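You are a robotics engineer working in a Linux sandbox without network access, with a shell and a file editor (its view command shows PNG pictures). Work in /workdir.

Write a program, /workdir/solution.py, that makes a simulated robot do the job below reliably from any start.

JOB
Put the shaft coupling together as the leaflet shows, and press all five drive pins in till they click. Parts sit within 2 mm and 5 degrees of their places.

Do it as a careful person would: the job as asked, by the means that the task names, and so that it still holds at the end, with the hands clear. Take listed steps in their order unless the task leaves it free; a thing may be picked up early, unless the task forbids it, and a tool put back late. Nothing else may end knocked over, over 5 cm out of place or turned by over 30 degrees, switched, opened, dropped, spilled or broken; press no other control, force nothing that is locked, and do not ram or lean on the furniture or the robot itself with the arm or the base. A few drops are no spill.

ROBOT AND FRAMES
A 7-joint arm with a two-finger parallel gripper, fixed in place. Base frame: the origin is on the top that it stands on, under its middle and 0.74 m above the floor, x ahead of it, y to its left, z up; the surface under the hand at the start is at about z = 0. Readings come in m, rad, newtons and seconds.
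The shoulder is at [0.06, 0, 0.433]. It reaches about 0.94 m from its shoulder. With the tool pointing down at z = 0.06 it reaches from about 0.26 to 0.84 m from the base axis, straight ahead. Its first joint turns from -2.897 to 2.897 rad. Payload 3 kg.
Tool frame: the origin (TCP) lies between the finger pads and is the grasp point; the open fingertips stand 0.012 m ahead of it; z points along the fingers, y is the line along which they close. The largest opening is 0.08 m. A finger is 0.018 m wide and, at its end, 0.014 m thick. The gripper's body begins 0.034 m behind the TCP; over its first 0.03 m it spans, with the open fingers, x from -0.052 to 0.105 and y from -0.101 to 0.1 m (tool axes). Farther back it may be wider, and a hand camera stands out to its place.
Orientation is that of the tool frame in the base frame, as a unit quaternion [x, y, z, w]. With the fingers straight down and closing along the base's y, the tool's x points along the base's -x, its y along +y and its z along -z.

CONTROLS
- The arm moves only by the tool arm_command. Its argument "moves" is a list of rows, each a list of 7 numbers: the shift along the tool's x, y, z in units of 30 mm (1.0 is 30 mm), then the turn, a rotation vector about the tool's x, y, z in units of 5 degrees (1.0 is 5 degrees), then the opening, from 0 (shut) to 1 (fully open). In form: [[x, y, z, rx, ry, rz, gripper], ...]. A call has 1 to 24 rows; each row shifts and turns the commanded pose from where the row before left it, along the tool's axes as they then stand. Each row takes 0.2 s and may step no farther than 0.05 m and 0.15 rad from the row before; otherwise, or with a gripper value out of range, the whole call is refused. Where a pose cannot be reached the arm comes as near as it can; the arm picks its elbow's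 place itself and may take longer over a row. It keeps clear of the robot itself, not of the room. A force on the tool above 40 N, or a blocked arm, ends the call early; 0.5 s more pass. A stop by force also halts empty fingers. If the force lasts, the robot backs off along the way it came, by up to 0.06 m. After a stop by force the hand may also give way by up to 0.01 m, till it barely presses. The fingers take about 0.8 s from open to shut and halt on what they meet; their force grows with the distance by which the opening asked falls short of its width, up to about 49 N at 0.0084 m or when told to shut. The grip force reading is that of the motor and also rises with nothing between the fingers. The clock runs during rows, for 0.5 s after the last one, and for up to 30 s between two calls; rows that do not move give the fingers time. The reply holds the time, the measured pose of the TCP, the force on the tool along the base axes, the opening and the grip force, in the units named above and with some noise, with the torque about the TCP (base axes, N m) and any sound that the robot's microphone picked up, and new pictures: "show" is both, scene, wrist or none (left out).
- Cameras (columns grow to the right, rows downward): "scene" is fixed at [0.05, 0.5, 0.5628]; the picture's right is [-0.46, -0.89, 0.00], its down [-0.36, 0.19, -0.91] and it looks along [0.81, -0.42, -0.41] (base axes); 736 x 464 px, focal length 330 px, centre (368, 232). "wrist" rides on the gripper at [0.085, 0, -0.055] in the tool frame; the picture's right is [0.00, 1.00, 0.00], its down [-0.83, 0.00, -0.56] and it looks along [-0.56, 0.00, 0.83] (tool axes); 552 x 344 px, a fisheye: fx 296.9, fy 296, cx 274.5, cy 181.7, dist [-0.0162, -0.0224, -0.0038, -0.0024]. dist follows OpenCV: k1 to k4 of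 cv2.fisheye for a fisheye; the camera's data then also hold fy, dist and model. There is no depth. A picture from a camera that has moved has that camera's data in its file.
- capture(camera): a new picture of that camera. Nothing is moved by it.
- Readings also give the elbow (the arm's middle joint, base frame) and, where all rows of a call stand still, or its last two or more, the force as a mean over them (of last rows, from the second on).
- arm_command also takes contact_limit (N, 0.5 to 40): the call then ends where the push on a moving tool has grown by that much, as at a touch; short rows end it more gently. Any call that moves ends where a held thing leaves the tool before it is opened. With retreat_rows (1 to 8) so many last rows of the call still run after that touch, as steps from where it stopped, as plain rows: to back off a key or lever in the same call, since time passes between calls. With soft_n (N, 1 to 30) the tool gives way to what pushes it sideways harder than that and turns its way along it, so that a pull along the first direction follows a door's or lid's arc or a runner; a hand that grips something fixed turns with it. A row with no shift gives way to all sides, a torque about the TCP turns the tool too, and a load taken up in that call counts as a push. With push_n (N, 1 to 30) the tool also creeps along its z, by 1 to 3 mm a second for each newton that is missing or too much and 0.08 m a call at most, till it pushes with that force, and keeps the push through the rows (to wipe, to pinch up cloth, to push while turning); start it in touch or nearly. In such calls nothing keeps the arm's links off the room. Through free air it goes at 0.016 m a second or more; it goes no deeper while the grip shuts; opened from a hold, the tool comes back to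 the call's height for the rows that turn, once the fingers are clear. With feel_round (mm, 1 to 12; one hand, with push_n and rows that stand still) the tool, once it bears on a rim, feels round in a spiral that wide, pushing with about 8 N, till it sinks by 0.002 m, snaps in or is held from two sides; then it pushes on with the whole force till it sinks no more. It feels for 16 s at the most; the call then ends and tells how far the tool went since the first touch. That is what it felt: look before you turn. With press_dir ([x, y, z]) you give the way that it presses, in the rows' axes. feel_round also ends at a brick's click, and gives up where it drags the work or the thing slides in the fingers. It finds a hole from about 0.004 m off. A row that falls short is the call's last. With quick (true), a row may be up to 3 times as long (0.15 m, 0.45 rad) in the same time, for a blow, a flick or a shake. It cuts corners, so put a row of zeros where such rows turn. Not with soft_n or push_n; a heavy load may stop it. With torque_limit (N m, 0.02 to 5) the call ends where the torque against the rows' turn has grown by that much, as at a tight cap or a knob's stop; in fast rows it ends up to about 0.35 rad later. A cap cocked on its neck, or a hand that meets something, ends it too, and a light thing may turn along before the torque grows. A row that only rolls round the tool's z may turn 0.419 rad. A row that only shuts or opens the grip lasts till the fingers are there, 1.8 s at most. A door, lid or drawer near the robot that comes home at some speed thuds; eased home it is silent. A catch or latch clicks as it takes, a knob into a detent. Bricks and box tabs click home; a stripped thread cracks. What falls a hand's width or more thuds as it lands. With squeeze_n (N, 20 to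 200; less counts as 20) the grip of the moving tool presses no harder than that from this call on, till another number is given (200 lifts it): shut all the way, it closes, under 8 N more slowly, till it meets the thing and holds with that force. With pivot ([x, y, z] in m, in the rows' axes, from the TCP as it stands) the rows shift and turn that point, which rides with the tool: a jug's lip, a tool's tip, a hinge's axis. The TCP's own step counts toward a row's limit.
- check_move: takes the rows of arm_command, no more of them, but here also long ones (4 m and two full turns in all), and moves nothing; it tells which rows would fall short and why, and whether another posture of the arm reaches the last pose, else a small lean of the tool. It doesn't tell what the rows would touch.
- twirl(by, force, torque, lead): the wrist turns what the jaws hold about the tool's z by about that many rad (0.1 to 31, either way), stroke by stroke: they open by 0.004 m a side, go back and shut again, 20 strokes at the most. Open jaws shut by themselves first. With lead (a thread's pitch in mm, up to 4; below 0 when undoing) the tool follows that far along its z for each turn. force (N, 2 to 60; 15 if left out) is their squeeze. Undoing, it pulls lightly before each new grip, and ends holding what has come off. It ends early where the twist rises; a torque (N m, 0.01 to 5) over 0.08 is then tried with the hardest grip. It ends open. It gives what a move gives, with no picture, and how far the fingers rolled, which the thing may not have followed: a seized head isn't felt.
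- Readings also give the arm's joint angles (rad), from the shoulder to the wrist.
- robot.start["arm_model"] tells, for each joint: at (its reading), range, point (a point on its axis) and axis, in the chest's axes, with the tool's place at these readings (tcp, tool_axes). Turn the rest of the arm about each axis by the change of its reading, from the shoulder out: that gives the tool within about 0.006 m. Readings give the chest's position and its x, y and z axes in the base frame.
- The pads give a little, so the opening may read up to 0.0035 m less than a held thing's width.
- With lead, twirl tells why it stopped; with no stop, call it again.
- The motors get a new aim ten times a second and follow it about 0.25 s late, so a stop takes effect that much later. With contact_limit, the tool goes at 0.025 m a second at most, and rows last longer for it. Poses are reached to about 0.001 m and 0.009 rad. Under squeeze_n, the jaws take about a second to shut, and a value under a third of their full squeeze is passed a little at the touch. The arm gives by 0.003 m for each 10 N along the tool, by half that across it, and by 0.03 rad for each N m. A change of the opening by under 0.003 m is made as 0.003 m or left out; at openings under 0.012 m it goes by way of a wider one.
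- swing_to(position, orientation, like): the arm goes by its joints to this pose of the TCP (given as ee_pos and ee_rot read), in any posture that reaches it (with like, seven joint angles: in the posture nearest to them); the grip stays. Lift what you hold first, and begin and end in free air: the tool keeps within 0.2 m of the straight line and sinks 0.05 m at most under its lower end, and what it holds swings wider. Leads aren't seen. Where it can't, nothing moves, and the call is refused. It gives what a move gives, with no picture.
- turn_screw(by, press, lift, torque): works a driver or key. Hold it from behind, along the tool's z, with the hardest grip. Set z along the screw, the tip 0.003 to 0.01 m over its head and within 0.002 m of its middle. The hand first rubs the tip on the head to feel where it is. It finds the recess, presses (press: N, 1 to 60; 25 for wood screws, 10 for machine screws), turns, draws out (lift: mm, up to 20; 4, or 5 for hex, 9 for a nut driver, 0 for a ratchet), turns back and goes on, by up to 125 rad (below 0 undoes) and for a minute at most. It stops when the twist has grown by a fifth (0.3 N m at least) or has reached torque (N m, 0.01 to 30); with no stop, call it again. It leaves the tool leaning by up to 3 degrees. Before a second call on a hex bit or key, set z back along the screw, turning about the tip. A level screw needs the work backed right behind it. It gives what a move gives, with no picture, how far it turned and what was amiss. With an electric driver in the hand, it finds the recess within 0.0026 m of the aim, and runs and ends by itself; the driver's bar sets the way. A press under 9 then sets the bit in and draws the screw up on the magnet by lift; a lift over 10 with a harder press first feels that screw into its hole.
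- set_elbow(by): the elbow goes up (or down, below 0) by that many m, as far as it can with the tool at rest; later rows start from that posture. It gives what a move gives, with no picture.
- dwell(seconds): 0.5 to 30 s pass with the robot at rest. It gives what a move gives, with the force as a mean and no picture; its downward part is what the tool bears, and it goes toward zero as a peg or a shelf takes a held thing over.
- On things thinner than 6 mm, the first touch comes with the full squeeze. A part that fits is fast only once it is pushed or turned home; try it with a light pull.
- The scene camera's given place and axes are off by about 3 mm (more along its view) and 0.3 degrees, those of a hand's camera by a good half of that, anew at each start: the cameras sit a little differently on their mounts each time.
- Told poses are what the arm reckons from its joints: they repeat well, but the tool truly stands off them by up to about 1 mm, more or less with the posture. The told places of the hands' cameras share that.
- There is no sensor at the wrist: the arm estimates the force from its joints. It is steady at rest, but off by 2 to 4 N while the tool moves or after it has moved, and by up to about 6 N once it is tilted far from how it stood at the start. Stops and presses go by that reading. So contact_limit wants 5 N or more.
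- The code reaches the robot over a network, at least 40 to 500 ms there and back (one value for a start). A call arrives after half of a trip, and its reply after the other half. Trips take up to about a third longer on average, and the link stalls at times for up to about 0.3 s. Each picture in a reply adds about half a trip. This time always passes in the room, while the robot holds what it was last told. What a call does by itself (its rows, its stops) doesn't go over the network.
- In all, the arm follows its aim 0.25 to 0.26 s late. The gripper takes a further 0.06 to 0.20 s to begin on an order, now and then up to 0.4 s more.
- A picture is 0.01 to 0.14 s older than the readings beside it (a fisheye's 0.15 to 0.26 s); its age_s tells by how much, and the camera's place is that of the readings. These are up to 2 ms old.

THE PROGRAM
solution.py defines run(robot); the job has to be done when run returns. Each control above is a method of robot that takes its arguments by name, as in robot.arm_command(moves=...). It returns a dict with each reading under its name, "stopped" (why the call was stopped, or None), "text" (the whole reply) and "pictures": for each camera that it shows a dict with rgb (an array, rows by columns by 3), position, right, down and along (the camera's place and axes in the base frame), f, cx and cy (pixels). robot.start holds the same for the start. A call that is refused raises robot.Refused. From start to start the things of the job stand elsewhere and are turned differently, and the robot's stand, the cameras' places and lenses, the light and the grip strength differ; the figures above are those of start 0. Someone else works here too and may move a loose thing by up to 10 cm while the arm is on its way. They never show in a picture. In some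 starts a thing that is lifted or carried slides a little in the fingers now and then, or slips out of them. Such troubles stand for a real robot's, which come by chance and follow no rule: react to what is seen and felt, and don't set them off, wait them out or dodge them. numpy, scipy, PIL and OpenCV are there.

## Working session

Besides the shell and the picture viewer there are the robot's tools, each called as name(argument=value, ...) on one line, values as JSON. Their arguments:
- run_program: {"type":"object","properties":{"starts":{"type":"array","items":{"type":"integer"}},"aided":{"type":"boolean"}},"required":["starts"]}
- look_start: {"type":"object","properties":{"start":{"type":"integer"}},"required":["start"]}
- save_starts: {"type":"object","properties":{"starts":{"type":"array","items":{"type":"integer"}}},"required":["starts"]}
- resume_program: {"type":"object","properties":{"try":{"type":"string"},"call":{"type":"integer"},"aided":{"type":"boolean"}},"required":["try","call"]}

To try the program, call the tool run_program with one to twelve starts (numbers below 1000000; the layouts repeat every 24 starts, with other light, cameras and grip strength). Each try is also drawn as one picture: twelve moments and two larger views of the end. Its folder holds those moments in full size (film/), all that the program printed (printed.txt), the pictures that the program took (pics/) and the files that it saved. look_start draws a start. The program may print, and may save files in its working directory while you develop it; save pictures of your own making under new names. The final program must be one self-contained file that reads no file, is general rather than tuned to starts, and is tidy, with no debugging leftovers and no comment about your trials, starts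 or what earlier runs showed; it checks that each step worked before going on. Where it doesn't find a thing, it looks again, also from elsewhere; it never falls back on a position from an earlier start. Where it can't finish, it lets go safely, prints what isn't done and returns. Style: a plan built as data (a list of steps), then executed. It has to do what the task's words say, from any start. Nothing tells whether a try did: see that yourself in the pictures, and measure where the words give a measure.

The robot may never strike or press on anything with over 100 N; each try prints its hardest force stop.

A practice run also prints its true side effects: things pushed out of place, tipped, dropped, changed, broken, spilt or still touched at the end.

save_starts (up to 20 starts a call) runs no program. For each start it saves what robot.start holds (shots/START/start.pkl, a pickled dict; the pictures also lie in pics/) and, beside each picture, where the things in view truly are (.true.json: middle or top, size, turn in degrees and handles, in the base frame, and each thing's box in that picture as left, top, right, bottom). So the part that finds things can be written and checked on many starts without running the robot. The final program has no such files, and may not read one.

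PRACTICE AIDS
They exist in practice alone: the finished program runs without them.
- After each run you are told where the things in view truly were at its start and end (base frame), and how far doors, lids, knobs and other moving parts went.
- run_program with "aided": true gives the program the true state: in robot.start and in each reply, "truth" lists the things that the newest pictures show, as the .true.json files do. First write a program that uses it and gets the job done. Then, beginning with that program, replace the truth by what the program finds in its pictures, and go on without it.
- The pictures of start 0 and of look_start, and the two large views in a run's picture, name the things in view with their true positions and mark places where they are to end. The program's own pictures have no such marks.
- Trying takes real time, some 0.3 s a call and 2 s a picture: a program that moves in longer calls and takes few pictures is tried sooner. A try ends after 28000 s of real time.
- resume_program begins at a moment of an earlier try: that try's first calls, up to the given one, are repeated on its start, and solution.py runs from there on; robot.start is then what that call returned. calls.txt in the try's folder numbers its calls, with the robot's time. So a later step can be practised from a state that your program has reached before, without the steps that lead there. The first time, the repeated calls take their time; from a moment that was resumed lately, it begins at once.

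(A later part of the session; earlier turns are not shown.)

```bash
cd /workdir && cat src/60_plan.py
```

```text
# ---------------------------------------------------------------------------------------------
# The map of the bench, and the room that the arm has on it
# ---------------------------------------------------------------------------------------------

def spheres(centres, radius):
    centres = np.reshape(centres, (-1, 3))
    return np.column_stack([centres, np.full(len(centres), radius)])


def finger_spheres(opening):
    finger = np.vstack([lattice([-0.009, 0, 0.009], [0.0, 0.007, 0.014], [0.012, 0.001]),
                        lattice([-0.011, 0.011], [0.002, 0.014, 0.026], [-0.011, -0.024])]) + [0, opening / 2, 0]
    return spheres(np.vstack([finger, finger * [1, -1, 1]]), 0.0015)


HAND_SPHERES = np.vstack([
    spheres(lattice([-0.009, 0.009], np.linspace(-0.091, 0.091, 13), [-0.043]), 0.012),     # the gripper's body
    spheres(lattice([0], np.linspace(-0.080, 0.080, 9), [-0.064]), 0.027),
    spheres(lattice([0], np.linspace(-0.076, 0.076, 7), [-0.088]), 0.032),
    spheres(lattice([-0.043], [-0.008, 0.008], [-0.049, -0.067]), 0.0145),                  # the box on its back
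    spheres([[0.040, 0, -0.084], [0.060, 0, -0.074]], 0.014), spheres([0.090, 0, -0.060], 0.023),   # the camera
    spheres(lattice([0], [-0.058, 0.058], [-0.128]), 0.045), spheres([0, 0, -0.125], 0.052),        # the wrist
    spheres(lattice([0], [0], [-0.17, -0.22]), 0.06)])
ROBOT_BODY = [(shift(), STAND),
              (shift(0.06), Shape(drums=[(0.085, 0.1, 0.3, None), (0.13, 0.3, 0.5, None)])),
              (shift(-0.16, 0.19), Shape(drums=[(0.03, 0.0, 0.7, None)]))]


def overhang(*excesses):
    """Signed distance to a block, from the amounts by which points exceed it in perpendicular directions."""
    return np.sqrt(sum(np.maximum(e, 0) ** 2 for e in excesses)) + np.minimum(np.maximum.reduce(excesses), 0)


def distance_to(shape, points):
    x, y, z = np.moveaxis(points, -1, 0)
    aside = np.hypot(x, y)
    parts = [overhang(aside - radius, np.maximum(z0 - z, z - z1)) for radius, z0, z1, _ in shape.drums]
    parts += [overhang(*np.moveaxis(np.maximum(low - points, points - high), -1, 0)) for low, high in shape.boxes]
    return np.minimum.reduce(parts)


def distance_to_leaflet(points):
    x, y, z = np.moveaxis(points, -1, 0)
    front, back = np.arctan2(LEAFLET_RUN, LEAFLET_HEIGHT), np.arctan2(LEAFLET_DEPTH - LEAFLET_RUN, LEAFLET_HEIGHT)
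    section = np.maximum.reduce([z * np.sin(front) - x * np.cos(front), z - LEAFLET_HEIGHT,
                                 z * np.sin(back) + (x - LEAFLET_DEPTH) * np.cos(back)])
    return overhang(section, np.abs(y) - LEAFLET_HALF_WIDTH) - 0.003


@dataclass
class Bench:
    """What is known to be on the bench."""
    things: list = field(default_factory=list)
    leaflet: np.ndarray = None      # its pose
    posts: np.ndarray = field(default_factory=lambda: np.zeros((0, 3)))     # stand-ins for anything else
    inland: np.ndarray = None       # map of the distance from the bench's edge

    def all(self, kind):
        return [thing for thing in self.things if thing.kind == kind]

    def but(self, thing):
        return [other for other in self.things if other is not thing]

    def plus(self, thing):
        """The bench as it would be with one more thing."""
        return replace(self, things=self.things + [thing])

    def riders(self, thing):
        """The thing and all that it carries."""
        return [thing] + [rider for other in self.things if other.host is thing for rider in self.riders(other)]

    def relocate(self, thing, pose):
        """Note a thing's new pose; what it rests on and what it carries have moved with it."""
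        motion = pose @ inverse(thing.pose)
        while thing.host is not None:
            thing = thing.host
        for rider in self.riders(thing):
            rider.pose = motion @ rider.pose

    def distance(self, points, skip=None):
        """From each point to the nearest thing other than the bench top; exact up to 0.15."""
        flat = points.reshape(-1, 3)
        nearest = np.full(len(flat), 0.15)
        for pose, shape in ROBOT_BODY:
            nearest = np.minimum(nearest, distance_to(shape, flat - pose[:3, 3]))
        if self.leaflet is not None:
            nearest = np.minimum(nearest, distance_to_leaflet(apply(inverse(self.leaflet), flat)))
        for thing in self.but(skip):
            near = np.abs(flat - thing.middle).max(1) < (0.29 if thing.kind == "block" else 0.21)
            local = apply(inverse(thing.pose), flat[near])
            nearest[near] = np.minimum(nearest[near], distance_to(thing.shape, local))
        for x, y, height in self.posts:
            near = (np.abs(flat[:, 0] - x) < 0.16) & (np.abs(flat[:, 1] - y) < 0.16)
            aside = np.hypot(flat[near, 0] - x, flat[near, 1] - y)
            nearest[near] = np.minimum(nearest[near], overhang(aside - 0.015, flat[near, 2] - height))
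        return nearest.reshape(points.shape[:-1])

    def room(self, tools, body, skip=None):
        """For each tool pose, how far a body of spheres that rides on it stays off things and off the bench top."""
        centres = apply(tools, body[..., :3])
        return (self.distance(centres, skip) - body[..., 3]).min(-1), (centres[..., 2] - body[..., 3]).min(-1)

    def free_spots(self, near, count):
        """Roomy places (x, y) in easy reach, those near the given point first."""
        places = np.vstack([ring(radius, 0.01, 72, centre=(0.06, 0)) for radius in np.arange(0.40, 0.67, 0.04)])
        places = places[(map_lookup(self.inland, places[:, :2]) > 0.10) & (np.abs(heading(places) - 0.4) < 1.4)]
        room = self.distance(places)
        merit = np.where(room > 0.05, np.minimum(room, 0.13) - 0.08 * np.linalg.norm(places - near, axis=1), -np.inf)
        chosen = []
        while len(chosen) < count and merit.max(initial=-np.inf) > -np.inf:
            chosen.append(places[merit.argmax()])
            merit[np.linalg.norm(places - chosen[-1], axis=1) < 0.09] = -np.inf
        return [place[:2] for place in chosen]


# ---------------------------------------------------------------------------------------------
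# Planning grips, postures and ways
# ---------------------------------------------------------------------------------------------

@dataclass
class Handling:
    count: int
    width: float            # between the pads
    finger_z: float         # lowest point of the fingers above a standing part's origin
    grip_z: float           # where along its axis a lying part is gripped
    short: float = 0.0025   # how far short of its way in it may be let go, if it binds
    aside: float = 0.0      # how far the held part is kept to the side so that the camera sees past it


HANDLING = {
    "bush": Handling(5, 0.022, 0.011, 0.022),
    "plug": Handling(1, 0.028, 0.025, 0.040, short=0.012),
    "alloy": Handling(1, 0.046, 0.021, 0.0, short=0.007, aside=0.047),
    "pin": Handling(5, 0.018, 0.030, 0.0375),
}
FREE_LIFT = 0.014   # straight up from the bench or the mouth of a hole
HUB_LIFT = 0.032    # the same beside the alloy half's hub
HOVER = 0.045       # and from there back along the tool
RUN_UP = 0.13       # how far beside the coupling the alloy half gets to the height at which it clears the plug
SKIM = 0.0018       # between the fingers and the bench, when they grip low
DRAG = 0.05         # how far a thing is dragged to get it into the open
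SHOVE, SHOVE_OPENING = 0.04, 0.03   # how far the coupling is pushed to get it off a thing, and the jaws for that
PIN_LOOSE, PIN_HOME = 0.0020, -0.0195    # height of a pin's tip in the alloy half's frame
TILTS = np.array([0, 15, -15, 30, -25, 45]) * DEG
RARE_TILTS = np.array([7, -7, 20, -20, 25, -30, 37]) * DEG
DRAG_TILTS = np.array([47, 40, 30, 15, -27, -20]) * DEG
PLAYS = [(0.0, 0.010), (0.7, 0.005), (0.8, 0.020)]     # cost, and by how much the open jaws are wider than the thing
SPINS = turn(2, np.arange(0, 360, 10) * DEG)


@dataclass(eq=False)
class Slot:
    """A place for a part: a hole or spigot of a host, or a spot on the bench."""
    local: np.ndarray   # the part's pose there, in the host's frame
    host: Thing = None
    hole: int = None
    depth: float = 0.0  # the way from the mouth to the seat
    lift: float = FREE_LIFT     # and from the mouth straight up, till the part is clear of the host

    @property
    def pose(self):
        return self.local if self.host is None else self.host.pose @ self.local

    @property
    def lying(self):
        return self.local[2, 2] < 0.7


@dataclass
class Stance:
    """A tool pose to work at, reached by way of a hovering pose and one straight above it."""
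    work: np.ndarray
    lift: float
    joints: np.ndarray  # when hovering
    cost: float
    index: int          # among the poses that were rated

    @property
    def hover(self):
        return hovering(self.work, self.lift)


@dataclass
class Grip:
    pose: np.ndarray    # of the tool, in the thing's frame
    width: float        # of the thing between the pads
    play: float = 0.010  # by which the open jaws are wider than that

    @property
    def opening(self):
        return self.width + self.play


@dataclass
class Transfer:
    thing: Thing
    grip: Grip
    pick: Stance
    slot: Slot
    spin: np.ndarray    # of the thing about its axis, in the slot
    place: Stance
    cost: float


def hovering(work, lift):
    return shift(z=lift) @ work @ shift(z=-HOVER)


def viewpoint(work, lift, aside):
    """Where the camera sees the slot past the held part: hovering, or no higher than lifted and to the side."""
    if not aside:
        return hovering(work, lift)
    x, y = work[..., 0, 0], work[..., 1, 0]
    return shift(-aside * x / (x * x + y * y), -aside * y / (x * x + y * y), lift) @ work


def entry(slot, grip):
    """How far the part can be led into the slot before the fingers come too near to the host."""
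    return np.clip(apply(grip.pose, finger_spheres(0.02)[:, :3])[:, 2].min() - 0.0025, 0.0, slot.depth)


def release_pose(slot, spin, grip):
    return shift(z=slot.depth - entry(slot, grip)) @ slot.pose @ spin @ grip.pose


def load_spheres(thing, grip):
    return spheres(apply(inverse(grip.pose), thing.shape.skin()), 0.002)


def lying_grip(thing, station, yaw, tilt, aside=0.0, roll=0.0):
    """The tool's pose in a lying thing's frame, over a station on its axis, with the fingers just off the bench."""
    x, y = (thing.pose[i, 3] + station * thing.pose[i, 2] for i in (0, 1))
    height = thing.floor + SKIM + finger_drop(tilt) + 0.024 * np.abs(roll)
    return inverse(thing.pose) @ spot(x, y, thing.yaw + yaw, height) @ shift(aside) @ turn(0, roll) @ pointing(tilt)


def standing_grips(thing):
    """Grips with which the thing can be stood up, as (cost, grip)."""
    handling = HANDLING[thing.kind]
    if thing.lying:
        return [(cost, Grip(lying_grip(thing, handling.grip_z, np.pi, tilt * DEG), handling.width))
                for cost, tilt in ((0.0, 45), (0.5, 35))]
    holds = [(0.0, 0.0, TILTS), (2.0, 0.0, RARE_TILTS), (2.8, 0.003, np.append(TILTS, RARE_TILTS))]
    play = min(0.010 + 0.045 * np.hypot(*thing.pose[:2, 2]), FULL_OPENING - handling.width)    # more if it leans
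    return [(cost + lean_cost(tilt),
             Grip(shift(z=handling.finger_z + higher + finger_drop(tilt)) @ pointing(tilt), handling.width, play))
            for cost, higher, tilts in holds for tilt in tilts]


def shifting_holds(thing):
    """Families of grips that only take a lying thing out of a tight corner, as (width, costs, tool poses).

    They go across the thing or onto its ends; where they are askew, the closing jaws turn it straight.
    """
    def either_way(values):
        return np.union1d(values, np.negative(values))

    shape, handling = thing.shape, HANDLING[thing.kind]
    across = [(0.0, handling.width, [min(handling.grip_z, shape.length - 0.005)], 0.0, [0.0], [0, 8])]
    if thing.kind == "pin":
        across.append((0.3, 2 * shape.drums[0][0], [0.019, 0.008], 0.0, [0.0], [0, 8]))
    ends = [(0.4, shape.length, [shape.length / 2], np.pi / 2, [0.0, 0.004, 0.0075], [0])] * (thing.kind != "plug")
    for holds, extra, skews, tilt_step in ((across + ends, 0.0, [0, 12], 7.5), (ends, 1.2, [0, 6, 12], 2.5),
                                           (across, 1.2, [6, 20, 30, 40], 7.5)):
        for cost, width, stations, yaw, asides, rolls in holds:
            station, aside, roll, skew, flip, tilt = np.array(list(product(
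                stations, either_way(asides), either_way(rolls) * DEG, either_way(skews) * DEG, (0.0, np.pi),
                np.arange(-22.5, 46, tilt_step) * DEG))).T
            yield (width, cost + extra + lean_cost(tilt) + 50 * np.abs(aside) + 5 * np.abs(roll) + 3 * np.abs(skew),
                   lying_grip(thing, station, yaw + flip + skew, tilt, aside, roll))


def lean_cost(tilt):
    return np.maximum(1.2 * tilt, -1.8 * tilt)


class Planner:
    def __init__(self, bench, arm):
        self.bench, self.arm, self.kinematics = bench, arm, Kinematics(arm.robot.start)
        self.barred = []    # tool poses that the robot turned out not to reach
        self.refused = []   # swings that it wouldn't make, as pairs of postures

    def forearm_room(self, joints):
        _, points, axes = self.kinematics.forward(joints)
        wrist, elbow = points[:, 5], points[:, 3]
        along = [wrist + share * (elbow - wrist) for share in np.linspace(0, 1, 5)]
        centres = np.stack([centre + side * 0.045 * axes[:, 5] for centre in along for side in (-1, 1)], 1)
        return np.minimum(self.bench.distance(centres), centres[..., 2]).min(1) - 0.07

    def postures(self, works, hovers):
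        """The best posture at each hovering pose from which the work pose is in reach, and its cost."""
        guesses, goals = self.kinematics.guesses(works)
        low, reached = self.kinematics.solve(goals, guesses, relax=24)
        high, cost = low.copy(), np.full(len(low), np.inf)
        if reached.any():
            high[reached], followed = self.kinematics.solve(np.repeat(hovers, 5, 0)[reached], low[reached])
            both = np.stack([low[reached], high[reached]])
            room = self.forearm_room(both.reshape(-1, 7)).reshape(2, -1).min(0)
            strain = (3 * np.maximum(0.45 - self.kinematics.slack(both), 0).sum(-1) + 0.7 * np.abs(both[..., 2])
                      + 0.2 * np.abs(both[..., 4]) + 3 * np.maximum(1.0 - both[..., 3], 0)).max(0)
            smooth = followed & (np.abs(both[0] - both[1]).max(1) < 0.7) & (both[..., 3].min(0) > 0.45)
            cost[reached] = np.where(smooth & (room > 0), strain + ramp(room, 0.04, 0.0), np.inf)
        best = cost.reshape(-1, 5).argmin(1) + 5 * np.arange(len(works))
        return high[best], cost[best]

    def stances(self, works, lift, opening, skip=None, load=None, aside=0.0, extra=0.0):
        """Those of the work poses that can be reached without touching anything, the best first."""
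        lifted = shift(z=lift) @ works
        fingers = self.bench.room(np.stack([works, lifted]), finger_spheres(opening), skip)[0].min(0)
        clear = fingers > -0.001
        for pose in self.barred:
            distance, angle = gap(works, pose)
            clear &= (distance > 0.01) | (angle > 12 * DEG)
        kept = np.flatnonzero(clear)
        cost = (extra + 1.5 * ramp(fingers, 0.007, -0.001) ** 2)[kept]
        path = np.stack([works, lifted, hovering(works, lift)] + [viewpoint(works, lift, aside)] * (aside > 0))[:, kept]
        hand, height = (room.min(0) for room in self.bench.room(path, HAND_SPHERES, skip))
        cost += 1.5 * ramp(hand, 0.03, 0.0) + 4 * ramp(hand, 0.003, -0.003)
        cost[(hand < -0.003) | (height < 0.002)] = np.inf
        if load is not None:
            slant = np.concatenate([np.linspace(path[1], end, 8) for end in path[2:]])
            room = self.bench.room(slant, load, skip)[0]
            cost[room.min(0) < np.clip(room[0] - 0.001, -0.003, 0.002)] = np.inf
        ranked = np.argsort(cost)[:min((cost < np.inf).sum(), 720)]
        for first in range(0, len(ranked), 120):
            batch = ranked[first:first + 120]
            joints, strain = self.postures(path[0, batch], path[2, batch])
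            stances = [Stance(works[index], lift, posture, total, index)
                       for index, posture, total in zip(kept[batch], joints, cost[batch] + strain) if total < np.inf]
            if stances:
                return sorted(stances, key=lambda stance: stance.cost)
        return []

    def shifting_grips(self, thing):
        """The few best grips for taking a lying thing to another spot, as (cost, grip)."""
        rated = []
        for (width, costs, poses), (extra, play) in product(shifting_holds(thing), PLAYS):
            if not rated or min(option[0] for option in rated) > extra + costs.min() + 0.4:
                straddles = distance_to(thing.shape, apply(poses, finger_spheres(width + play)[:, :3])).min(1) > 0.0005
                costs, poses = costs[straddles] + extra, poses[straddles]
                stances = self.stances(thing.pose @ poses, FREE_LIFT, width + play, thing, extra=costs)
                rated += [(s.cost, costs[s.index], Grip(poses[s.index], width, play)) for s in stances[:3]]
        return [option[1:] for option in sorted(rated, key=lambda option: option[0])[:3]]

    def picks(self, thing, grip):
        """Stances for taking the thing with this grip, from any side if it stands."""
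        works = thing.pose @ (SPINS[:1] if thing.lying else SPINS) @ grip.pose
        sunk = max(thing.floor - apply(thing.pose, thing.shape.skin())[:, 2].min(), 0.0)    # if it leans into a hole
        lift, extra = thing.slot.depth + thing.slot.lift if thing.slot else FREE_LIFT + sunk, 0.0
        if thing.kind == "alloy" and thing.floor:   # the fingers come down past its leaning hub
            way = inverse(thing.pose) @ shift(z=np.linspace(0, 0.024, 5))[:, None] @ works
            room = distance_to(thing.shape, apply(way, finger_spheres(grip.opening)[:, :3])).min((0, 2))
            lift, extra = FREE_LIFT + SPIGOT, np.where(room > 0.002, 0.0, np.inf)
        return self.stances(works, lift, grip.opening, thing, load_spheres(thing, grip), extra=extra)

    def awkwardness(self, thing):
        """The least cost of lifting the thing from where it is."""
        def least(grips):
            return min((style + pick.cost for style, grip in grips for pick in self.picks(thing, grip)), default=np.inf)

        plain = least(standing_grips(thing))
        return min(plain, least(self.shifting_grips(thing))) if thing.lying and plain > 3.0 else plain

    def drags(self, thing, centre):
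        """Ways to grip a thing around a point and drag it, as (stance in the open, pose to grip at, opening)."""
        drums = thing.shape.drums
        heights = [SKIM] + [HANDLING[thing.kind].finger_z] * (not thing.lying and not thing.on_its_head)
        if thing.kind == "alloy":   # by its hub
            drums, heights = drums[1:], heights[1:]
        body = apply(thing.pose, np.vstack([ring(r, z, 16) for r, z0, z1, _ in drums for z in np.linspace(z0, z1, 7)]))
        tilt, short, height = lattice(DRAG_TILTS, [0.0, 0.005, 0.009, 0.012], heights).T
        holds = shift(-short, 0, height + finger_drop(tilt)) @ turn(2, np.pi * (tilt < 0)) @ pointing(tilt)
        skin, options = apply(thing.pose, thing.shape.skin()), []
        for length, yaw in product((DRAG, DRAG / 2), np.arange(0, 360, 10) * DEG):
            frame = spot(*centre[:2], yaw, thing.floor)
            ahead, aside, _ = apply(inverse(frame), body).T
            opening = min(2 * np.abs(aside[ahead < 0.018]).max() + 0.008, FULL_OPENING)
            way = frame @ shift(np.linspace(0, -length, 5))[:, None] @ holds
            room = self.bench.room(way, np.vstack([finger_spheres(opening), HAND_SPHERES]), thing)[0].min(0)
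            freed = self.bench.distance(skin - length * frame[:3, 0], thing).min()
            if freed > 0.005 and room.max() > 0:
                costs = (60 * (short - length) + 20 * opening + 2 * ramp(room, 0.005, 0.0) + 2 * ramp(freed, 0.04, 0.0)
                         + 0.5 * (tilt < 0) + self.postures(way[0], way[-1])[1])
                stances = self.stances(way[-1], FREE_LIFT, opening, thing, extra=np.where(room > 0, costs, np.inf))
                options += [(stance, way[0, stance.index], opening) for stance in stances[:1]]
        return options

    def drag(self, thing):
        """The best way to drag a thing out of a corner or into reach: by its middle, else by an end; or None."""
        reach = (thing.shape.length / 2 - 0.011) * thing.pose[:3, 2]
        options = self.drags(thing, thing.middle)
        if thing.lying and not options:
            options = self.drags(thing, thing.middle - reach) + self.drags(thing, thing.middle + reach)
        return min(options, key=lambda option: option[0].cost, default=None)

    def shove(self, steel, thing):
        """How to push the coupling by its rim away from a thing: (stance, last pose, displacement)."""
        riders, rated = self.bench.riders(steel), []
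        rest = replace(self.bench, things=[other for other in self.bench.things if other not in riders])
        tilt, body = np.array([10, 20, 30, 40]) * DEG, np.vstack([finger_spheres(SHOVE_OPENING), HAND_SPHERES])
        for swerve in np.array([0, 20, -20, 40, -40, 60, -60]) * DEG:
            frame = spot(*steel.pose[:2, 3], heading(steel.middle - thing.middle) + swerve)
            step = shift(*SHOVE * frame[:3, 0])
            touching = frame @ shift(-0.064 - 0.008 * np.sin(tilt), 0, 0.029 + finger_drop(tilt)) @ pointing(tilt)
            skin = apply(step @ steel.pose, steel.shape.skin())
            if rest.distance(skin, thing).min() < 0.005 or map_lookup(rest.inland, skin[:, :2]).min() < 0.02:
                continue
            ends = step @ touching
            extra = np.where(rest.room(ends, body)[0] > 0.002, self.postures(ends, touching)[1], np.inf)
            stances = self.stances(shift(*-0.012 * frame[:3, 0]) @ touching, 0.04, SHOVE_OPENING, extra=extra)
            later = replace(rest, things=rest.things + [replace(rider, pose=step @ rider.pose) for rider in riders])
            rated += [(stance.cost + min(Planner(later, self.arm).awkwardness(thing), 20.0) + 2 * abs(swerve),
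                       stance, ends[stance.index], step) for stance in stances[:1]]
            if rated and rated[-1][0] < 5.0:
                break
        if not rated:
            raise Setback(f"no way to push the coupling off the {thing.kind}")
        return min(rated, key=lambda option: option[0])[1:]

    def places(self, thing, grip, slots):
        """Stances for setting the thing, so gripped, into slots of one kind, as (stance, slot, spin)."""
        if not slots:
            return []
        options, way_in = list(product(slots, SPINS[:1] if slots[0].lying else SPINS)), entry(slots[0], grip)
        works = shift(z=slots[0].depth - way_in) @ np.array([slot.pose @ spin for slot, spin in options]) @ grip.pose
        stances = self.stances(works, way_in + slots[0].lift, grip.opening, thing, load_spheres(thing, grip),
                               HANDLING[thing.kind].aside if slots[0].host else 0.0)
        return [(stance, *options[stance.index]) for stance in stances]

    def transfer(self, things, slots):
        """The best way to take one of the things straight to one of the slots, or None."""
        best, known = None, {}
        grips = [(style, thing, grip) for thing in things if slots
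                 for style, grip in (self.shifting_grips(thing) if slots[0].lying else standing_grips(thing))]
        for style, thing, grip in sorted(grips, key=lambda option: option[0]):
            picks = self.picks(thing, grip) if best is None or style + 0.5 < best.cost else []
            key = np.round(grip.pose, 3).tobytes()
            if picks and key not in known:
                known[key] = self.places(thing, grip, slots)[:48]
            for pick, (place, slot, spin) in product(picks, known.get(key, [])):
                if thing.kind == "alloy" and slot.host and place.index != pick.index:
                    continue    # keyed: it has to arrive turned as the slot is
                cost = (style + pick.cost + place.cost + 0.03 * np.abs(pick.joints - self.arm.joints).sum()
                        + 0.08 * np.abs(place.joints - pick.joints).sum())
                if best is None or cost < best.cost:
                    side = SPINS[pick.index]
                    best = Transfer(thing, replace(grip, pose=side @ grip.pose), pick, slot, spin @ inverse(side),
                                    place, cost)
        return best

    def run_up(self, stance, thing, grip):
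        """Where to start a level glide to the stance, best on the hand's side of it: (offset, posture), or None."""
        bearings = heading(self.arm.tool[:3, 3] - stance.work[:3, 3]) + np.array([0, 25, -25, 50, -50, 80, -80]) * DEG
        offsets = shift(RUN_UP * np.cos(bearings), RUN_UP * np.sin(bearings), stance.lift)
        joints, reached = self.kinematics.solve(offsets @ stance.work, np.tile(stance.joints, (len(offsets), 1)))
        way = np.linspace(offsets @ stance.work, viewpoint(stance.work, stance.lift, HANDLING[thing.kind].aside), 10)
        room = self.bench.room(way, np.vstack([HAND_SPHERES, load_spheres(thing, grip)]), thing)[0].min(0)
        usable = (reached & (np.abs(joints - stance.joints).max(1) < 0.8) & (joints[:, 3] > 0.45)
                  & (room > 0.008) & (self.forearm_room(joints) > 0.005))
        return next(zip(offsets[usable], joints[usable]), None)

    def bench_slots(self, thing, rest):
        """Free spots on the bench for the thing, in this pose of rest."""
        yaws = np.arange(12 if rest[2, 2] < 0.99 else 1) * 30 * DEG
        spots = [spot(x, y, yaw) for x, y in self.bench.free_spots(thing.middle, 5) for yaw in yaws]
        poses = np.reshape(spots, (-1, 4, 4)) @ rest
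        roomy = self.bench.distance(apply(poses, thing.shape.skin()), thing).min(-1) > 0.025
        return [Slot(pose) for pose in poses[roomy]]

    def stopovers(self, thing, lying):
        """Spots on the bench from which the thing is easy to take on."""
        slots = self.bench_slots(thing, laid_down(thing.kind) if lying else np.eye(4))
        if lying and slots:
            grip = standing_grips(Thing(thing.kind, slots[0].pose))[0][1]
            picks = self.stances(np.array([slot.pose for slot in slots]) @ grip.pose, FREE_LIFT, grip.opening, thing)
            return [slots[pick.index] for pick in picks if pick.cost < picks[0].cost + 0.6]
        return slots

    def next_transfer(self, things, goals, halfway=()):
        """Straight to a goal if that can be done with ease; else to a better place to go on from."""
        options = [(0.0, self.transfer(things, goals))]

        def best():
            rated = [(extra + option.cost, option) for extra, option in options if option is not None]
            return min(rated, key=lambda pair: pair[0], default=(np.inf, None))

        if best()[0] > 3.0:
            options.append((2.0, self.transfer([thing for thing in things if thing.lying], list(halfway))))
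        for thing, lying in product(things, (False, True)):
            cost, option = best()
            wanted = thing.lying if lying else thing.kind != "pin"
            if wanted and cost > 3.5 and (option is None or option.pick.cost > 1.2):
                options.append((2.5, self.transfer([thing], self.stopovers(thing, lying))))
        return best()[1]

    def way_is_clear(self, start, end, load, skip, margin):
        """Whether a swing keeps the margin; near ends that have less room than that, it has to gain room."""
        if any(np.abs(swing - [start, end]).max() < 0.1 for swing in self.refused):
            return False
        joints = np.linspace(start, end, int(np.abs(end - start).max() / 0.04) + 3)
        tools = self.kinematics.forward(joints)[0]
        body = np.vstack([finger_spheres(self.arm.opening), HAND_SPHERES] + ([] if load is None else [load]))
        room = np.minimum.reduce([*self.bench.room(tools, body, skip), self.forearm_room(joints)])
        gone = np.append(0, np.cumsum(gap(tools[1:], tools[:-1])[0]))
        near_ends = np.minimum(room[0] + 0.1 * gone, room[-1] + 0.1 * (gone[-1] - gone)) - 0.003
        return bool((room >= np.minimum(near_ends, margin)).all())

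    def way(self, end, load=None, skip=None):
        """Postures that lead from the present one to the end, as low as the things on the bench allow."""
        def raised(joints, margin):
            tool = self.kinematics.forward(joints[None])[0][0]
            outward = np.append(tool[:2, 3] - self.kinematics.points[0, :2], 0)
            inward = outward * np.clip(0.52 / np.linalg.norm(outward) - 1, -0.2, 0.8)
            offsets = np.array([rise * UP + pull * inward for rise in (0.06, 0.13, 0.21, 0.30) for pull in (0, 1)])
            vias, reached = self.kinematics.solve(shift(*offsets.T) @ tool, np.tile(joints, (len(offsets), 1)), 6)
            costs = np.linalg.norm(offsets, axis=1) + np.where(reached, 0.1, 0.5)
            return [(0.0, [])] + [(cost, [via]) for cost, via in zip(costs, vias)
                                  if self.way_is_clear(joints, via, load, skip, margin)]

        start = self.arm.joints
        for margin in (0.025, 0.012, 0.003):
            if self.way_is_clear(start, end, load, skip, margin):
                return [end]
            pairs = product(raised(start, margin), raised(end, margin))
            for (_, out), (_, back) in sorted(pairs, key=lambda pair: pair[0][0] + pair[1][0])[1:]:
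                if self.way_is_clear((out or [start])[0], (back or [end])[0], load, skip, margin):
                    return out + back + [end]
        raise Impasse("no clear way there")
```

```bash
cd /workdir && cat src/10_shapes.py src/50_arm.py
```

```text
"""Assembles the pin-and-bush shaft coupling in the order of its leaflet.

The wrist camera maps the bench and then measures every part, and the hole it goes into, by
fitting the part's outline to the edges in a close picture. A small planner chooses grips and arm
postures that keep clear of everything on the map. Pins lie flat, so they are picked with the hand
leaning one way and set into a hole with it leaning the other way. Units: metres, radians, newtons.
"""
from contextlib import suppress
from dataclasses import dataclass, field, replace
from itertools import product

import cv2
import numpy as np
from scipy.spatial.distance import cdist
from scipy.spatial.transform import Rotation

DEG = np.pi / 180
UP = np.array([0.0, 0.0, 1.0])


class Setback(Exception):
    """A step didn't work out; it may be tried again after a new look."""


class Refusal(Setback):
    """The robot wouldn't take a call, and nothing moved."""


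class Impasse(Setback):
    """There is no way to a posture from where the arm is."""


# ---------------------------------------------------------------------------------------------
# Poses (4 x 4 matrices, or stacks of them)
# ---------------------------------------------------------------------------------------------

def shift(x=0.0, y=0.0, z=0.0):
    x, y, z = np.broadcast_arrays(x, y, z)
    pose = np.tile(np.eye(4), x.shape + (1, 1))
    pose[..., :3, 3] = np.stack([x, y, z], -1)
    return pose


def turn(axis, angle):
    """Rotation about the x (0), y (1) or z (2) axis."""
    angle = np.asarray(angle, float)
    pose = np.tile(np.eye(4), angle.shape + (1, 1))
    i, j = (axis + 1) % 3, (axis + 2) % 3
    pose[..., i, i] = pose[..., j, j] = np.cos(angle)
    pose[..., j, i], pose[..., i, j] = np.sin(angle), -np.sin(angle)
    return pose


def spot(x, y, yaw, z=0.0):
    return shift(x, y, z) @ turn(2, yaw)


def apply(pose, points):
    return np.asarray(points) @ np.swapaxes(pose[..., :3, :3], -1, -2) + pose[..., None, :3, 3]


def inverse(pose):
    return np.linalg.inv(pose)


def nudge(pose, change, about):
    """The pose, turned about a point by change[3:] and then shifted by change[:3]."""
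    motion = np.eye(4)
    motion[:3, :3] = Rotation.from_rotvec(change[3:]).as_matrix()
    motion[:3, 3] = about + change[:3] - motion[:3, :3] @ about
    return motion @ pose


def heading(vector):
    return np.arctan2(vector[..., 1], vector[..., 0])


def wrap(angle, period=2 * np.pi):
    return (angle + period / 2) % period - period / 2


def ring(radius, z, count, phase=0.0, centre=(0.0, 0.0)):
    angle = phase + np.arange(count) * 2 * np.pi / count
    return np.stack([centre[0] + radius * np.cos(angle), centre[1] + radius * np.sin(angle),
                     np.full(count, z)], -1)


def lattice(xs, ys, zs):
    return np.array(list(product(xs, ys, zs)), float)


# ---------------------------------------------------------------------------------------------
# Shapes. A part's origin is the middle of its lower end (a pin's tip) and z runs along its axis.
# The x axis of a coupling half points at its keyway.
# ---------------------------------------------------------------------------------------------

@dataclass
class Shape:
    drums: list = field(default_factory=list)   # stacked cylinders: (radius, from z, to z, chamfers)
    boxes: list = field(default_factory=list)   # (low corner, high corner)
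    holes: list = field(default_factory=list)   # mouths: (x, y, z, radius, +1 facing up or -1 down)
    sink: float = 0.0                           # how far below its mouth a hole's edge shows
    slope: float = 0.0                          # of the axis, when the part lies on the bench
    lying_z: float = 0.0                        # height of the origin then

    @property
    def length(self):
        return self.drums[-1][2] if self.drums else self.boxes[0][1][2]

    def skin(self, count=16):
        """Points that span the shape."""
        rings = [ring(r, z, count) for r, z0, z1, _ in self.drums for z in (z0, z1)]
        return np.vstack(rings + [lattice(*np.linspace(low, high, 5).T) for low, high in self.boxes])


BOLT_CIRCLE = ring(0.040, 0.0, 5)[:, :2]
BLOCK_HOLES = np.stack([np.arange(-2, 3) * 0.052, np.zeros(5)], -1)
STEEL_TOP, POCKET_FLOOR, COLLAR_TOP, SPIGOT, BLOCK_TOP = 0.046, 0.030, 0.050, 0.018, 0.026
FLANGE, HUB_TOP = 0.012, 0.0382     # of the alloy half
LEAFLET_HALF_WIDTH, LEAFLET_HEIGHT, LEAFLET_RUN, LEAFLET_DEPTH = 0.21, 0.265, 0.150, 0.193

SHAPES = {
    "steel": Shape(drums=[(0.030, 0.0, 0.0265, (0.0, 0.0)), (0.056, 0.0265, STEEL_TOP, (0.0003, 0.0003))], sink=0.0008,
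                   holes=[(0, 0, STEEL_TOP, 0.0142, 1)] + [(x, y, STEEL_TOP, 0.01145, 1) for x, y in BOLT_CIRCLE]),
    "alloy": Shape(drums=[(0.056, 0.0, FLANGE, (0.0007, 0.0007)), (0.0231, FLANGE, HUB_TOP, (0.0, 0.0007))],
                   holes=[(0, 0, HUB_TOP, 0.0141, 1)] + [(x, y, FLANGE, 0.0062, 1) for x, y in BOLT_CIRCLE],
                   sink=0.0004),
    "plug": Shape(drums=[(0.014, 0.0, 0.018, (0.0013, 0.0)), (0.0208, 0.018, 0.022, (0.0003, 0.0003)),
                         (0.014, 0.022, 0.040, (0.0, 0.0013))], slope=0.38, lying_z=0.0125),
    "bush": Shape(drums=[(0.0109, 0.0, 0.0201, (0.0013, 0.0013))], sink=0.0011, lying_z=0.011,
                  holes=[(0, 0, 0.0201, 0.0061, 1), (0, 0, 0.0, 0.0061, -1)]),
    "pin": Shape(drums=[(0.0058, 0.0, 0.032, (0.0016, 0.0)), (0.0087, 0.032, 0.043, (0.0004, 0.0007))],
                 slope=0.098, lying_z=0.0057),
    "block": Shape(boxes=[((-0.136, -0.032, 0.0), (0.136, 0.032, BLOCK_TOP))],
                   holes=[(x, y, BLOCK_TOP, 0.0065, 1) for x, y in BLOCK_HOLES]),
}
UPENDED_PIN = shift(z=SHAPES["pin"].length) @ turn(0, np.pi)
STAND = Shape(boxes=[((-0.19, -0.145, 0.068), (0.152, 0.222, 0.10))])
LEAFLET_SKIN = np.array([[x, y * LEAFLET_HALF_WIDTH, z] for y in np.linspace(-1, 1, 9) for x, z in
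                         [(0, 0), (LEAFLET_RUN / 2, LEAFLET_HEIGHT / 2), (LEAFLET_RUN, LEAFLET_HEIGHT),
                          (LEAFLET_DEPTH, 0)]])


def laid_down(kind):
    """Pose of a lying part in the frame of its spot: its middle over the origin, its top end towards +x."""
    shape = SHAPES[kind]
    return shift(-shape.length / 2 * np.cos(shape.slope), 0, shape.lying_z) @ turn(1, np.pi / 2 - shape.slope)


@dataclass(eq=False)
class Thing:
    kind: str
    pose: np.ndarray
    slot: "Slot" = None     # what it sits in; None if it is loose
    done: bool = False
    floor: float = 0.0      # height of what it has fallen on

    @property
    def host(self):
        return self.slot.host if self.slot else None

    @property
    def shape(self):
        return SHAPES[self.kind]

    @property
    def middle(self):
        return self.pose[:3, 3] + self.pose[:3, 2] * self.shape.length / 2

    @property
    def lying(self):
        return self.kind != "alloy" and abs(self.pose[2, 2]) < 0.7

    @property
    def leaning(self):
        return self.lying and abs(self.pose[2, 2] - np.sin(self.shape.slope)) > 0.1

    @property
    def on_its_head(self):
        return self.pose[2, 2] <= -0.7

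    @property
    def yaw(self):
        return heading(self.pose[:3, 2 if self.lying else 0])

    def rests(self):
        """Poses in which it may have come to rest about here; it may lean into a hole, a pin also on a neighbour."""
        here, rise = shift(*self.middle[:2], self.floor), -0.012 if self.floor else 0.020
        yaws = np.arange(0, {"bush": 180, "alloy": 0}.get(self.kind, 360), 20) * DEG
        leans = np.array([0, -25, 25] if self.floor or self.kind == "pin" else [0]) * DEG
        lying = [here @ spot(0, 0, yaw, rise * abs(lean)) @ turn(1, lean) @ laid_down(self.kind)
                 for yaw, lean in product(yaws, leans)]
        return lying + [here @ (UPENDED_PIN if self.kind == "pin" else turn(2, self.yaw))]


def shadowed(shape, eye, points, grow):
    """Which points the shape hides from the eye (all in the shape's frame)."""
    rays = points - eye
    rays = np.where(np.abs(rays) < 1e-9, 1e-9, rays)
    hidden = np.zeros(len(points), bool)
    for radius, z0, z1, chamfers in shape.drums:
        slim = grow - (max(chamfers) if grow < 0 else 0)
        a, b = (rays[:, :2] ** 2).sum(1), rays[:, :2] @ eye[:2]
        root = b * b - a * (eye[:2] @ eye[:2] - (radius + slim) ** 2)
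        span = np.sqrt(np.maximum(root, 0))
        ends = np.sort(np.stack([z0 - grow - eye[2], z1 + grow - eye[2]])[:, None] / rays[:, 2], 0)
        enter, leave = np.maximum((-b - span) / a, ends[0]), np.minimum((-b + span) / a, ends[1])
        hidden |= (root > 0) & (np.maximum(enter, 0) < np.minimum(leave, 1))
    for low, high in shape.boxes:
        ends = np.sort(np.stack([np.array(low) - grow - eye, np.array(high) + grow - eye])[:, None] / rays, 0)
        hidden |= np.maximum(ends[0].max(1), 0) < np.minimum(ends[1].min(1), 1)
    return hidden


def outline(shape, eye):
    """Points and tangents of the silhouette and the holes' mouths, seen from the eye (shape's frame)."""
    points, tangents = [], []

    def add_rim(radius, z, centre, wanted):
        count = int(np.clip(radius * 4000, 28, 120))
        rim, outward = ring(radius, z, count, centre=centre), ring(1.0, 0.0, count)
        keep = wanted(((eye - rim) * outward).sum(1), eye[2] - z)
        points.append(rim[keep])
        tangents.append(np.cross(UP, outward[keep]))

    for radius, z0, z1, chamfers in shape.drums:
        for z, sign, chamfer in ((z0, -1, chamfers[0]), (z1, 1, chamfers[1])):
            if chamfer:
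                add_rim(radius - chamfer, z, (0, 0), lambda out, up: sign * up * (out + sign * up) < 0)
                add_rim(radius, z - sign * chamfer, (0, 0), lambda out, up: out * (out + sign * up) < 0)
        distance = np.hypot(*eye[:2])
        if distance > radius * 1.3:
            heights = np.arange(z0 + 0.002, z1 - 0.0015, 0.0015)
            for angle in heading(eye) + np.array([-1, 1]) * np.arccos(radius / distance):
                points.append(lattice([radius * np.cos(angle)], [radius * np.sin(angle)], heights).reshape(-1, 3))
                tangents.append(np.tile(UP, (len(heights), 1)))
    outer = sum(map(len, points))
    for x, y, z, radius, facing in shape.holes:
        add_rim(radius, z, (x, y), lambda out, up: np.full(len(out), facing * up > 0.012))
    points, tangents = np.vstack(points), np.vstack(tangents)
    seen = ~shadowed(shape, eye, points, -0.0002)
    points[outer:, 2] -= np.copysign(shape.sink, eye[2])
    return points[seen], tangents[seen]


# ---------------------------------------------------------------------------------------------
# The arm
# ---------------------------------------------------------------------------------------------

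FULL_OPENING = 0.08
JOINT_MARGINS = np.array([0.12, 0.04, 0.12, 0.12, 0.12, 0.12, 0.12])     # the farthest reach takes all of the second


def pointing(tilt):
    """The tool pointing down with its camera towards +x, then leaning so that the camera rises by tilt."""
    return turn(0, np.pi) @ turn(1, tilt)


def finger_drop(tilt):
    """How far the lowest corner of a finger is below the TCP."""
    return 0.012 * np.cos(tilt) + 0.009 * np.abs(np.sin(tilt))


def gap(pose, other):
    """Distance and angle between poses."""
    cosine = ((pose[..., :3, :3] * other[..., :3, :3]).sum((-1, -2)) - 1) / 2
    return np.linalg.norm(pose[..., :3, 3] - other[..., :3, 3], axis=-1), np.arccos(np.clip(cosine, -1, 1))


class Kinematics:
    """Forward and inverse kinematics for stacks of postures."""

    def __init__(self, start):
        model, chest, origin = start["arm_model"], np.array(start["chest axes"]), np.array(start["chest position"])
        self.zero, self.limits = np.array(model["at"]), np.array(model["range"])
        self.points, axes = np.array(model["point"]) @ chest + origin, np.array(model["axis"]) @ chest
        self.axes = axes / np.linalg.norm(axes, axis=1, keepdims=True)
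        self.tool = shift(*(np.array(model["tcp"]) @ chest + origin))
        self.tool[:3, :3] = Rotation.from_matrix((np.array(model["tool_axes"]) @ chest).T).as_matrix()

    def forward(self, joints):
        """Tool poses, and for each joint a point on its axis and the axis."""
        turned, moved = np.tile(np.eye(3), (len(joints), 1, 1)), np.zeros((len(joints), 3))
        points, axes = [], []
        for point, axis, angle in zip(self.points, self.axes, (joints - self.zero).T):
            points.append(turned @ point + moved)
            axes.append(turned @ axis)
            cross, angle = np.cross(np.eye(3), axis), angle[:, None, None]
            turned = turned @ (np.eye(3) + np.sin(angle) * cross + (1 - np.cos(angle)) * (cross @ cross))
            moved = points[-1] - turned @ point
        motion = shift(*moved.T)
        motion[:, :3, :3] = turned
        return motion @ self.tool, np.stack(points, 1), np.stack(axes, 1)

    def slack(self, joints):
        return np.minimum(joints - self.limits[:, 0], self.limits[:, 1] - joints)

    def solve(self, goals, joints, relax=0):
        """Postures near the given ones that reach the goals, and whether they do.

        For the first relax rounds the elbow is drawn upright and the joints away from their limits.
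        """
        for index in range(relax + 10):
            tools, points, axes = self.forward(joints)
            spin = Rotation.from_matrix(goals[:, :3, :3] @ np.swapaxes(tools[:, :3, :3], 1, 2)).as_rotvec()
            error = np.hstack([goals[:, :3, 3] - tools[:, :3, 3], 0.3 * spin])
            columns = np.concatenate([np.cross(axes, tools[:, None, :3, 3] - points), 0.3 * axes], -1)
            jacobian, wish = np.swapaxes(columns, 1, 2), np.zeros_like(joints)
            if index < relax:
                wish = np.sign(self.limits.mean(1) - joints) * np.maximum(0.45 - self.slack(joints), 0)
                wish[:, 2] -= 0.4 * joints[:, 2]
            rest = error[..., None] - jacobian @ wish[..., None]
            step = wish + (columns @ np.linalg.solve(jacobian @ columns + 3e-4 * np.eye(6), rest))[..., 0]
            step *= 0.4 / np.maximum(np.abs(step).max(1, keepdims=True), 0.4)
            joints = np.clip(joints + step, self.limits[:, 0] + JOINT_MARGINS, self.limits[:, 1] - JOINT_MARGINS)
        return joints, np.linalg.norm(error, axis=1) < 5e-4

    def guesses(self, goals):
        """A few postures per goal to start solving from, which differ in the roll of the forearm."""
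        joints = np.tile([0.0, 0.4, 0.0, 1.9, 0.0, 0.9, 0.0], (len(goals), 5, 1))
        joints[..., 0] = heading(goals[:, :3, 3] - 0.2 * goals[:, :3, 2] - self.points[0])[:, None]
        joints[..., 4] = [0.0, -1.1, 1.1, -2.2, 2.2]
        joints, goals = joints.reshape(-1, 7), np.repeat(goals, 5, 0)
        left = inverse(self.forward(joints)[0]) @ goals
        roll, middle = np.arctan2(left[:, 1, 0] - left[:, 0, 1], left[:, 0, 0] + left[:, 1, 1]), self.limits[6].mean()
        joints[:, 6] = middle + wrap(roll * np.sign(self.axes[6] @ self.tool[:3, 2]) - middle)
        return joints, goals


class Arm:
    """The robot's controls, in terms of tool poses."""

    def __init__(self, robot):
        self.robot, self.reading = robot, robot.start
        self.jaws, self.clicked = min(self.opening / FULL_OPENING, 1.0), False

    @property
    def tool(self):
        pose = shift(*self.reading["ee_pos"])
        pose[:3, :3] = Rotation.from_quat(self.reading["ee_rot"]).as_matrix()
        return pose

    @property
    def joints(self):
        return np.array(self.reading["joint angles"])

    @property
    def opening(self):
        return self.reading["opening"]

    def call(self, control, **arguments):
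        """Use a control; returns why it stopped early, if it did."""
        try:
            self.reading = getattr(self.robot, control)(**arguments)
        except self.robot.Refused as refusal:
            raise Refusal(f"{control} was refused: {refusal}") from None
        self.clicked |= any("heard" in line and "snap" in line for line in self.reading["text"].splitlines())
        return self.reading["stopped"]

    def rows(self, goal, stride):
        """Rows along the straight line from the measured pose to the goal."""
        change = inverse(self.tool) @ goal
        spin = Rotation.from_matrix(change[:3, :3]).as_rotvec()
        count = int(max(np.linalg.norm(change[:3, 3]) / stride, np.linalg.norm(spin) / 0.1)) + 1
        steps = Rotation.from_rotvec(-np.outer(np.arange(count), spin) / count).apply(change[:3, 3] / count)
        return [[*(step / 0.03).tolist(), *(spin / count / (5 * DEG)).tolist(), self.jaws] for step in steps]

    def move(self, goal, stride=0.015, **options):
        """Go straight to the goal; returns why it stopped early, if it did."""
        rows = self.rows(goal, stride)
        for first in range(0, len(rows), 24):
            if self.call("arm_command", moves=rows[first:first + 24], **options):
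                break
        return self.reading["stopped"]

    def glide(self, goal, **options):
        """Go straight to the goal through what should be free air."""
        if self.move(goal, **options):
            raise Setback(f"the arm was stopped: {self.reading['stopped']}")

    def swing(self, goal, joints):
        position, orientation = goal[:3, 3].tolist(), Rotation.from_matrix(goal[:3, :3]).as_quat().tolist()
        if self.call("swing_to", position=position, orientation=orientation, like=joints.tolist()):
            raise Setback(f"the arm was stopped: {self.reading['stopped']}")

    def rest(self, rows=1, **options):
        self.call("arm_command", moves=[[0.0] * 6 + [self.jaws]] * rows, **options)

    def sink(self, depth):
        """Aim lower than before, which pushes harder on what is in the way; returns the push, None after a stop."""
        row = [*(-self.tool[2, :3] * depth / 2 / 0.03).tolist(), 0.0, 0.0, 0.0, self.jaws]
        stopped = self.call("arm_command", moves=[row] * 2 + [[0.0] * 6 + [self.jaws]] * 2)
        return None if stopped else self.reading["ft_force"][2]

    def set_jaws(self, opening):
        if abs(opening - self.jaws * FULL_OPENING) > 0.001:
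            self.jaws = min(opening / FULL_OPENING, 1.0)
            self.rest(3)

    def picture(self):
        self.rest(show="wrist")
        return self.reading["pictures"]["wrist"]
```

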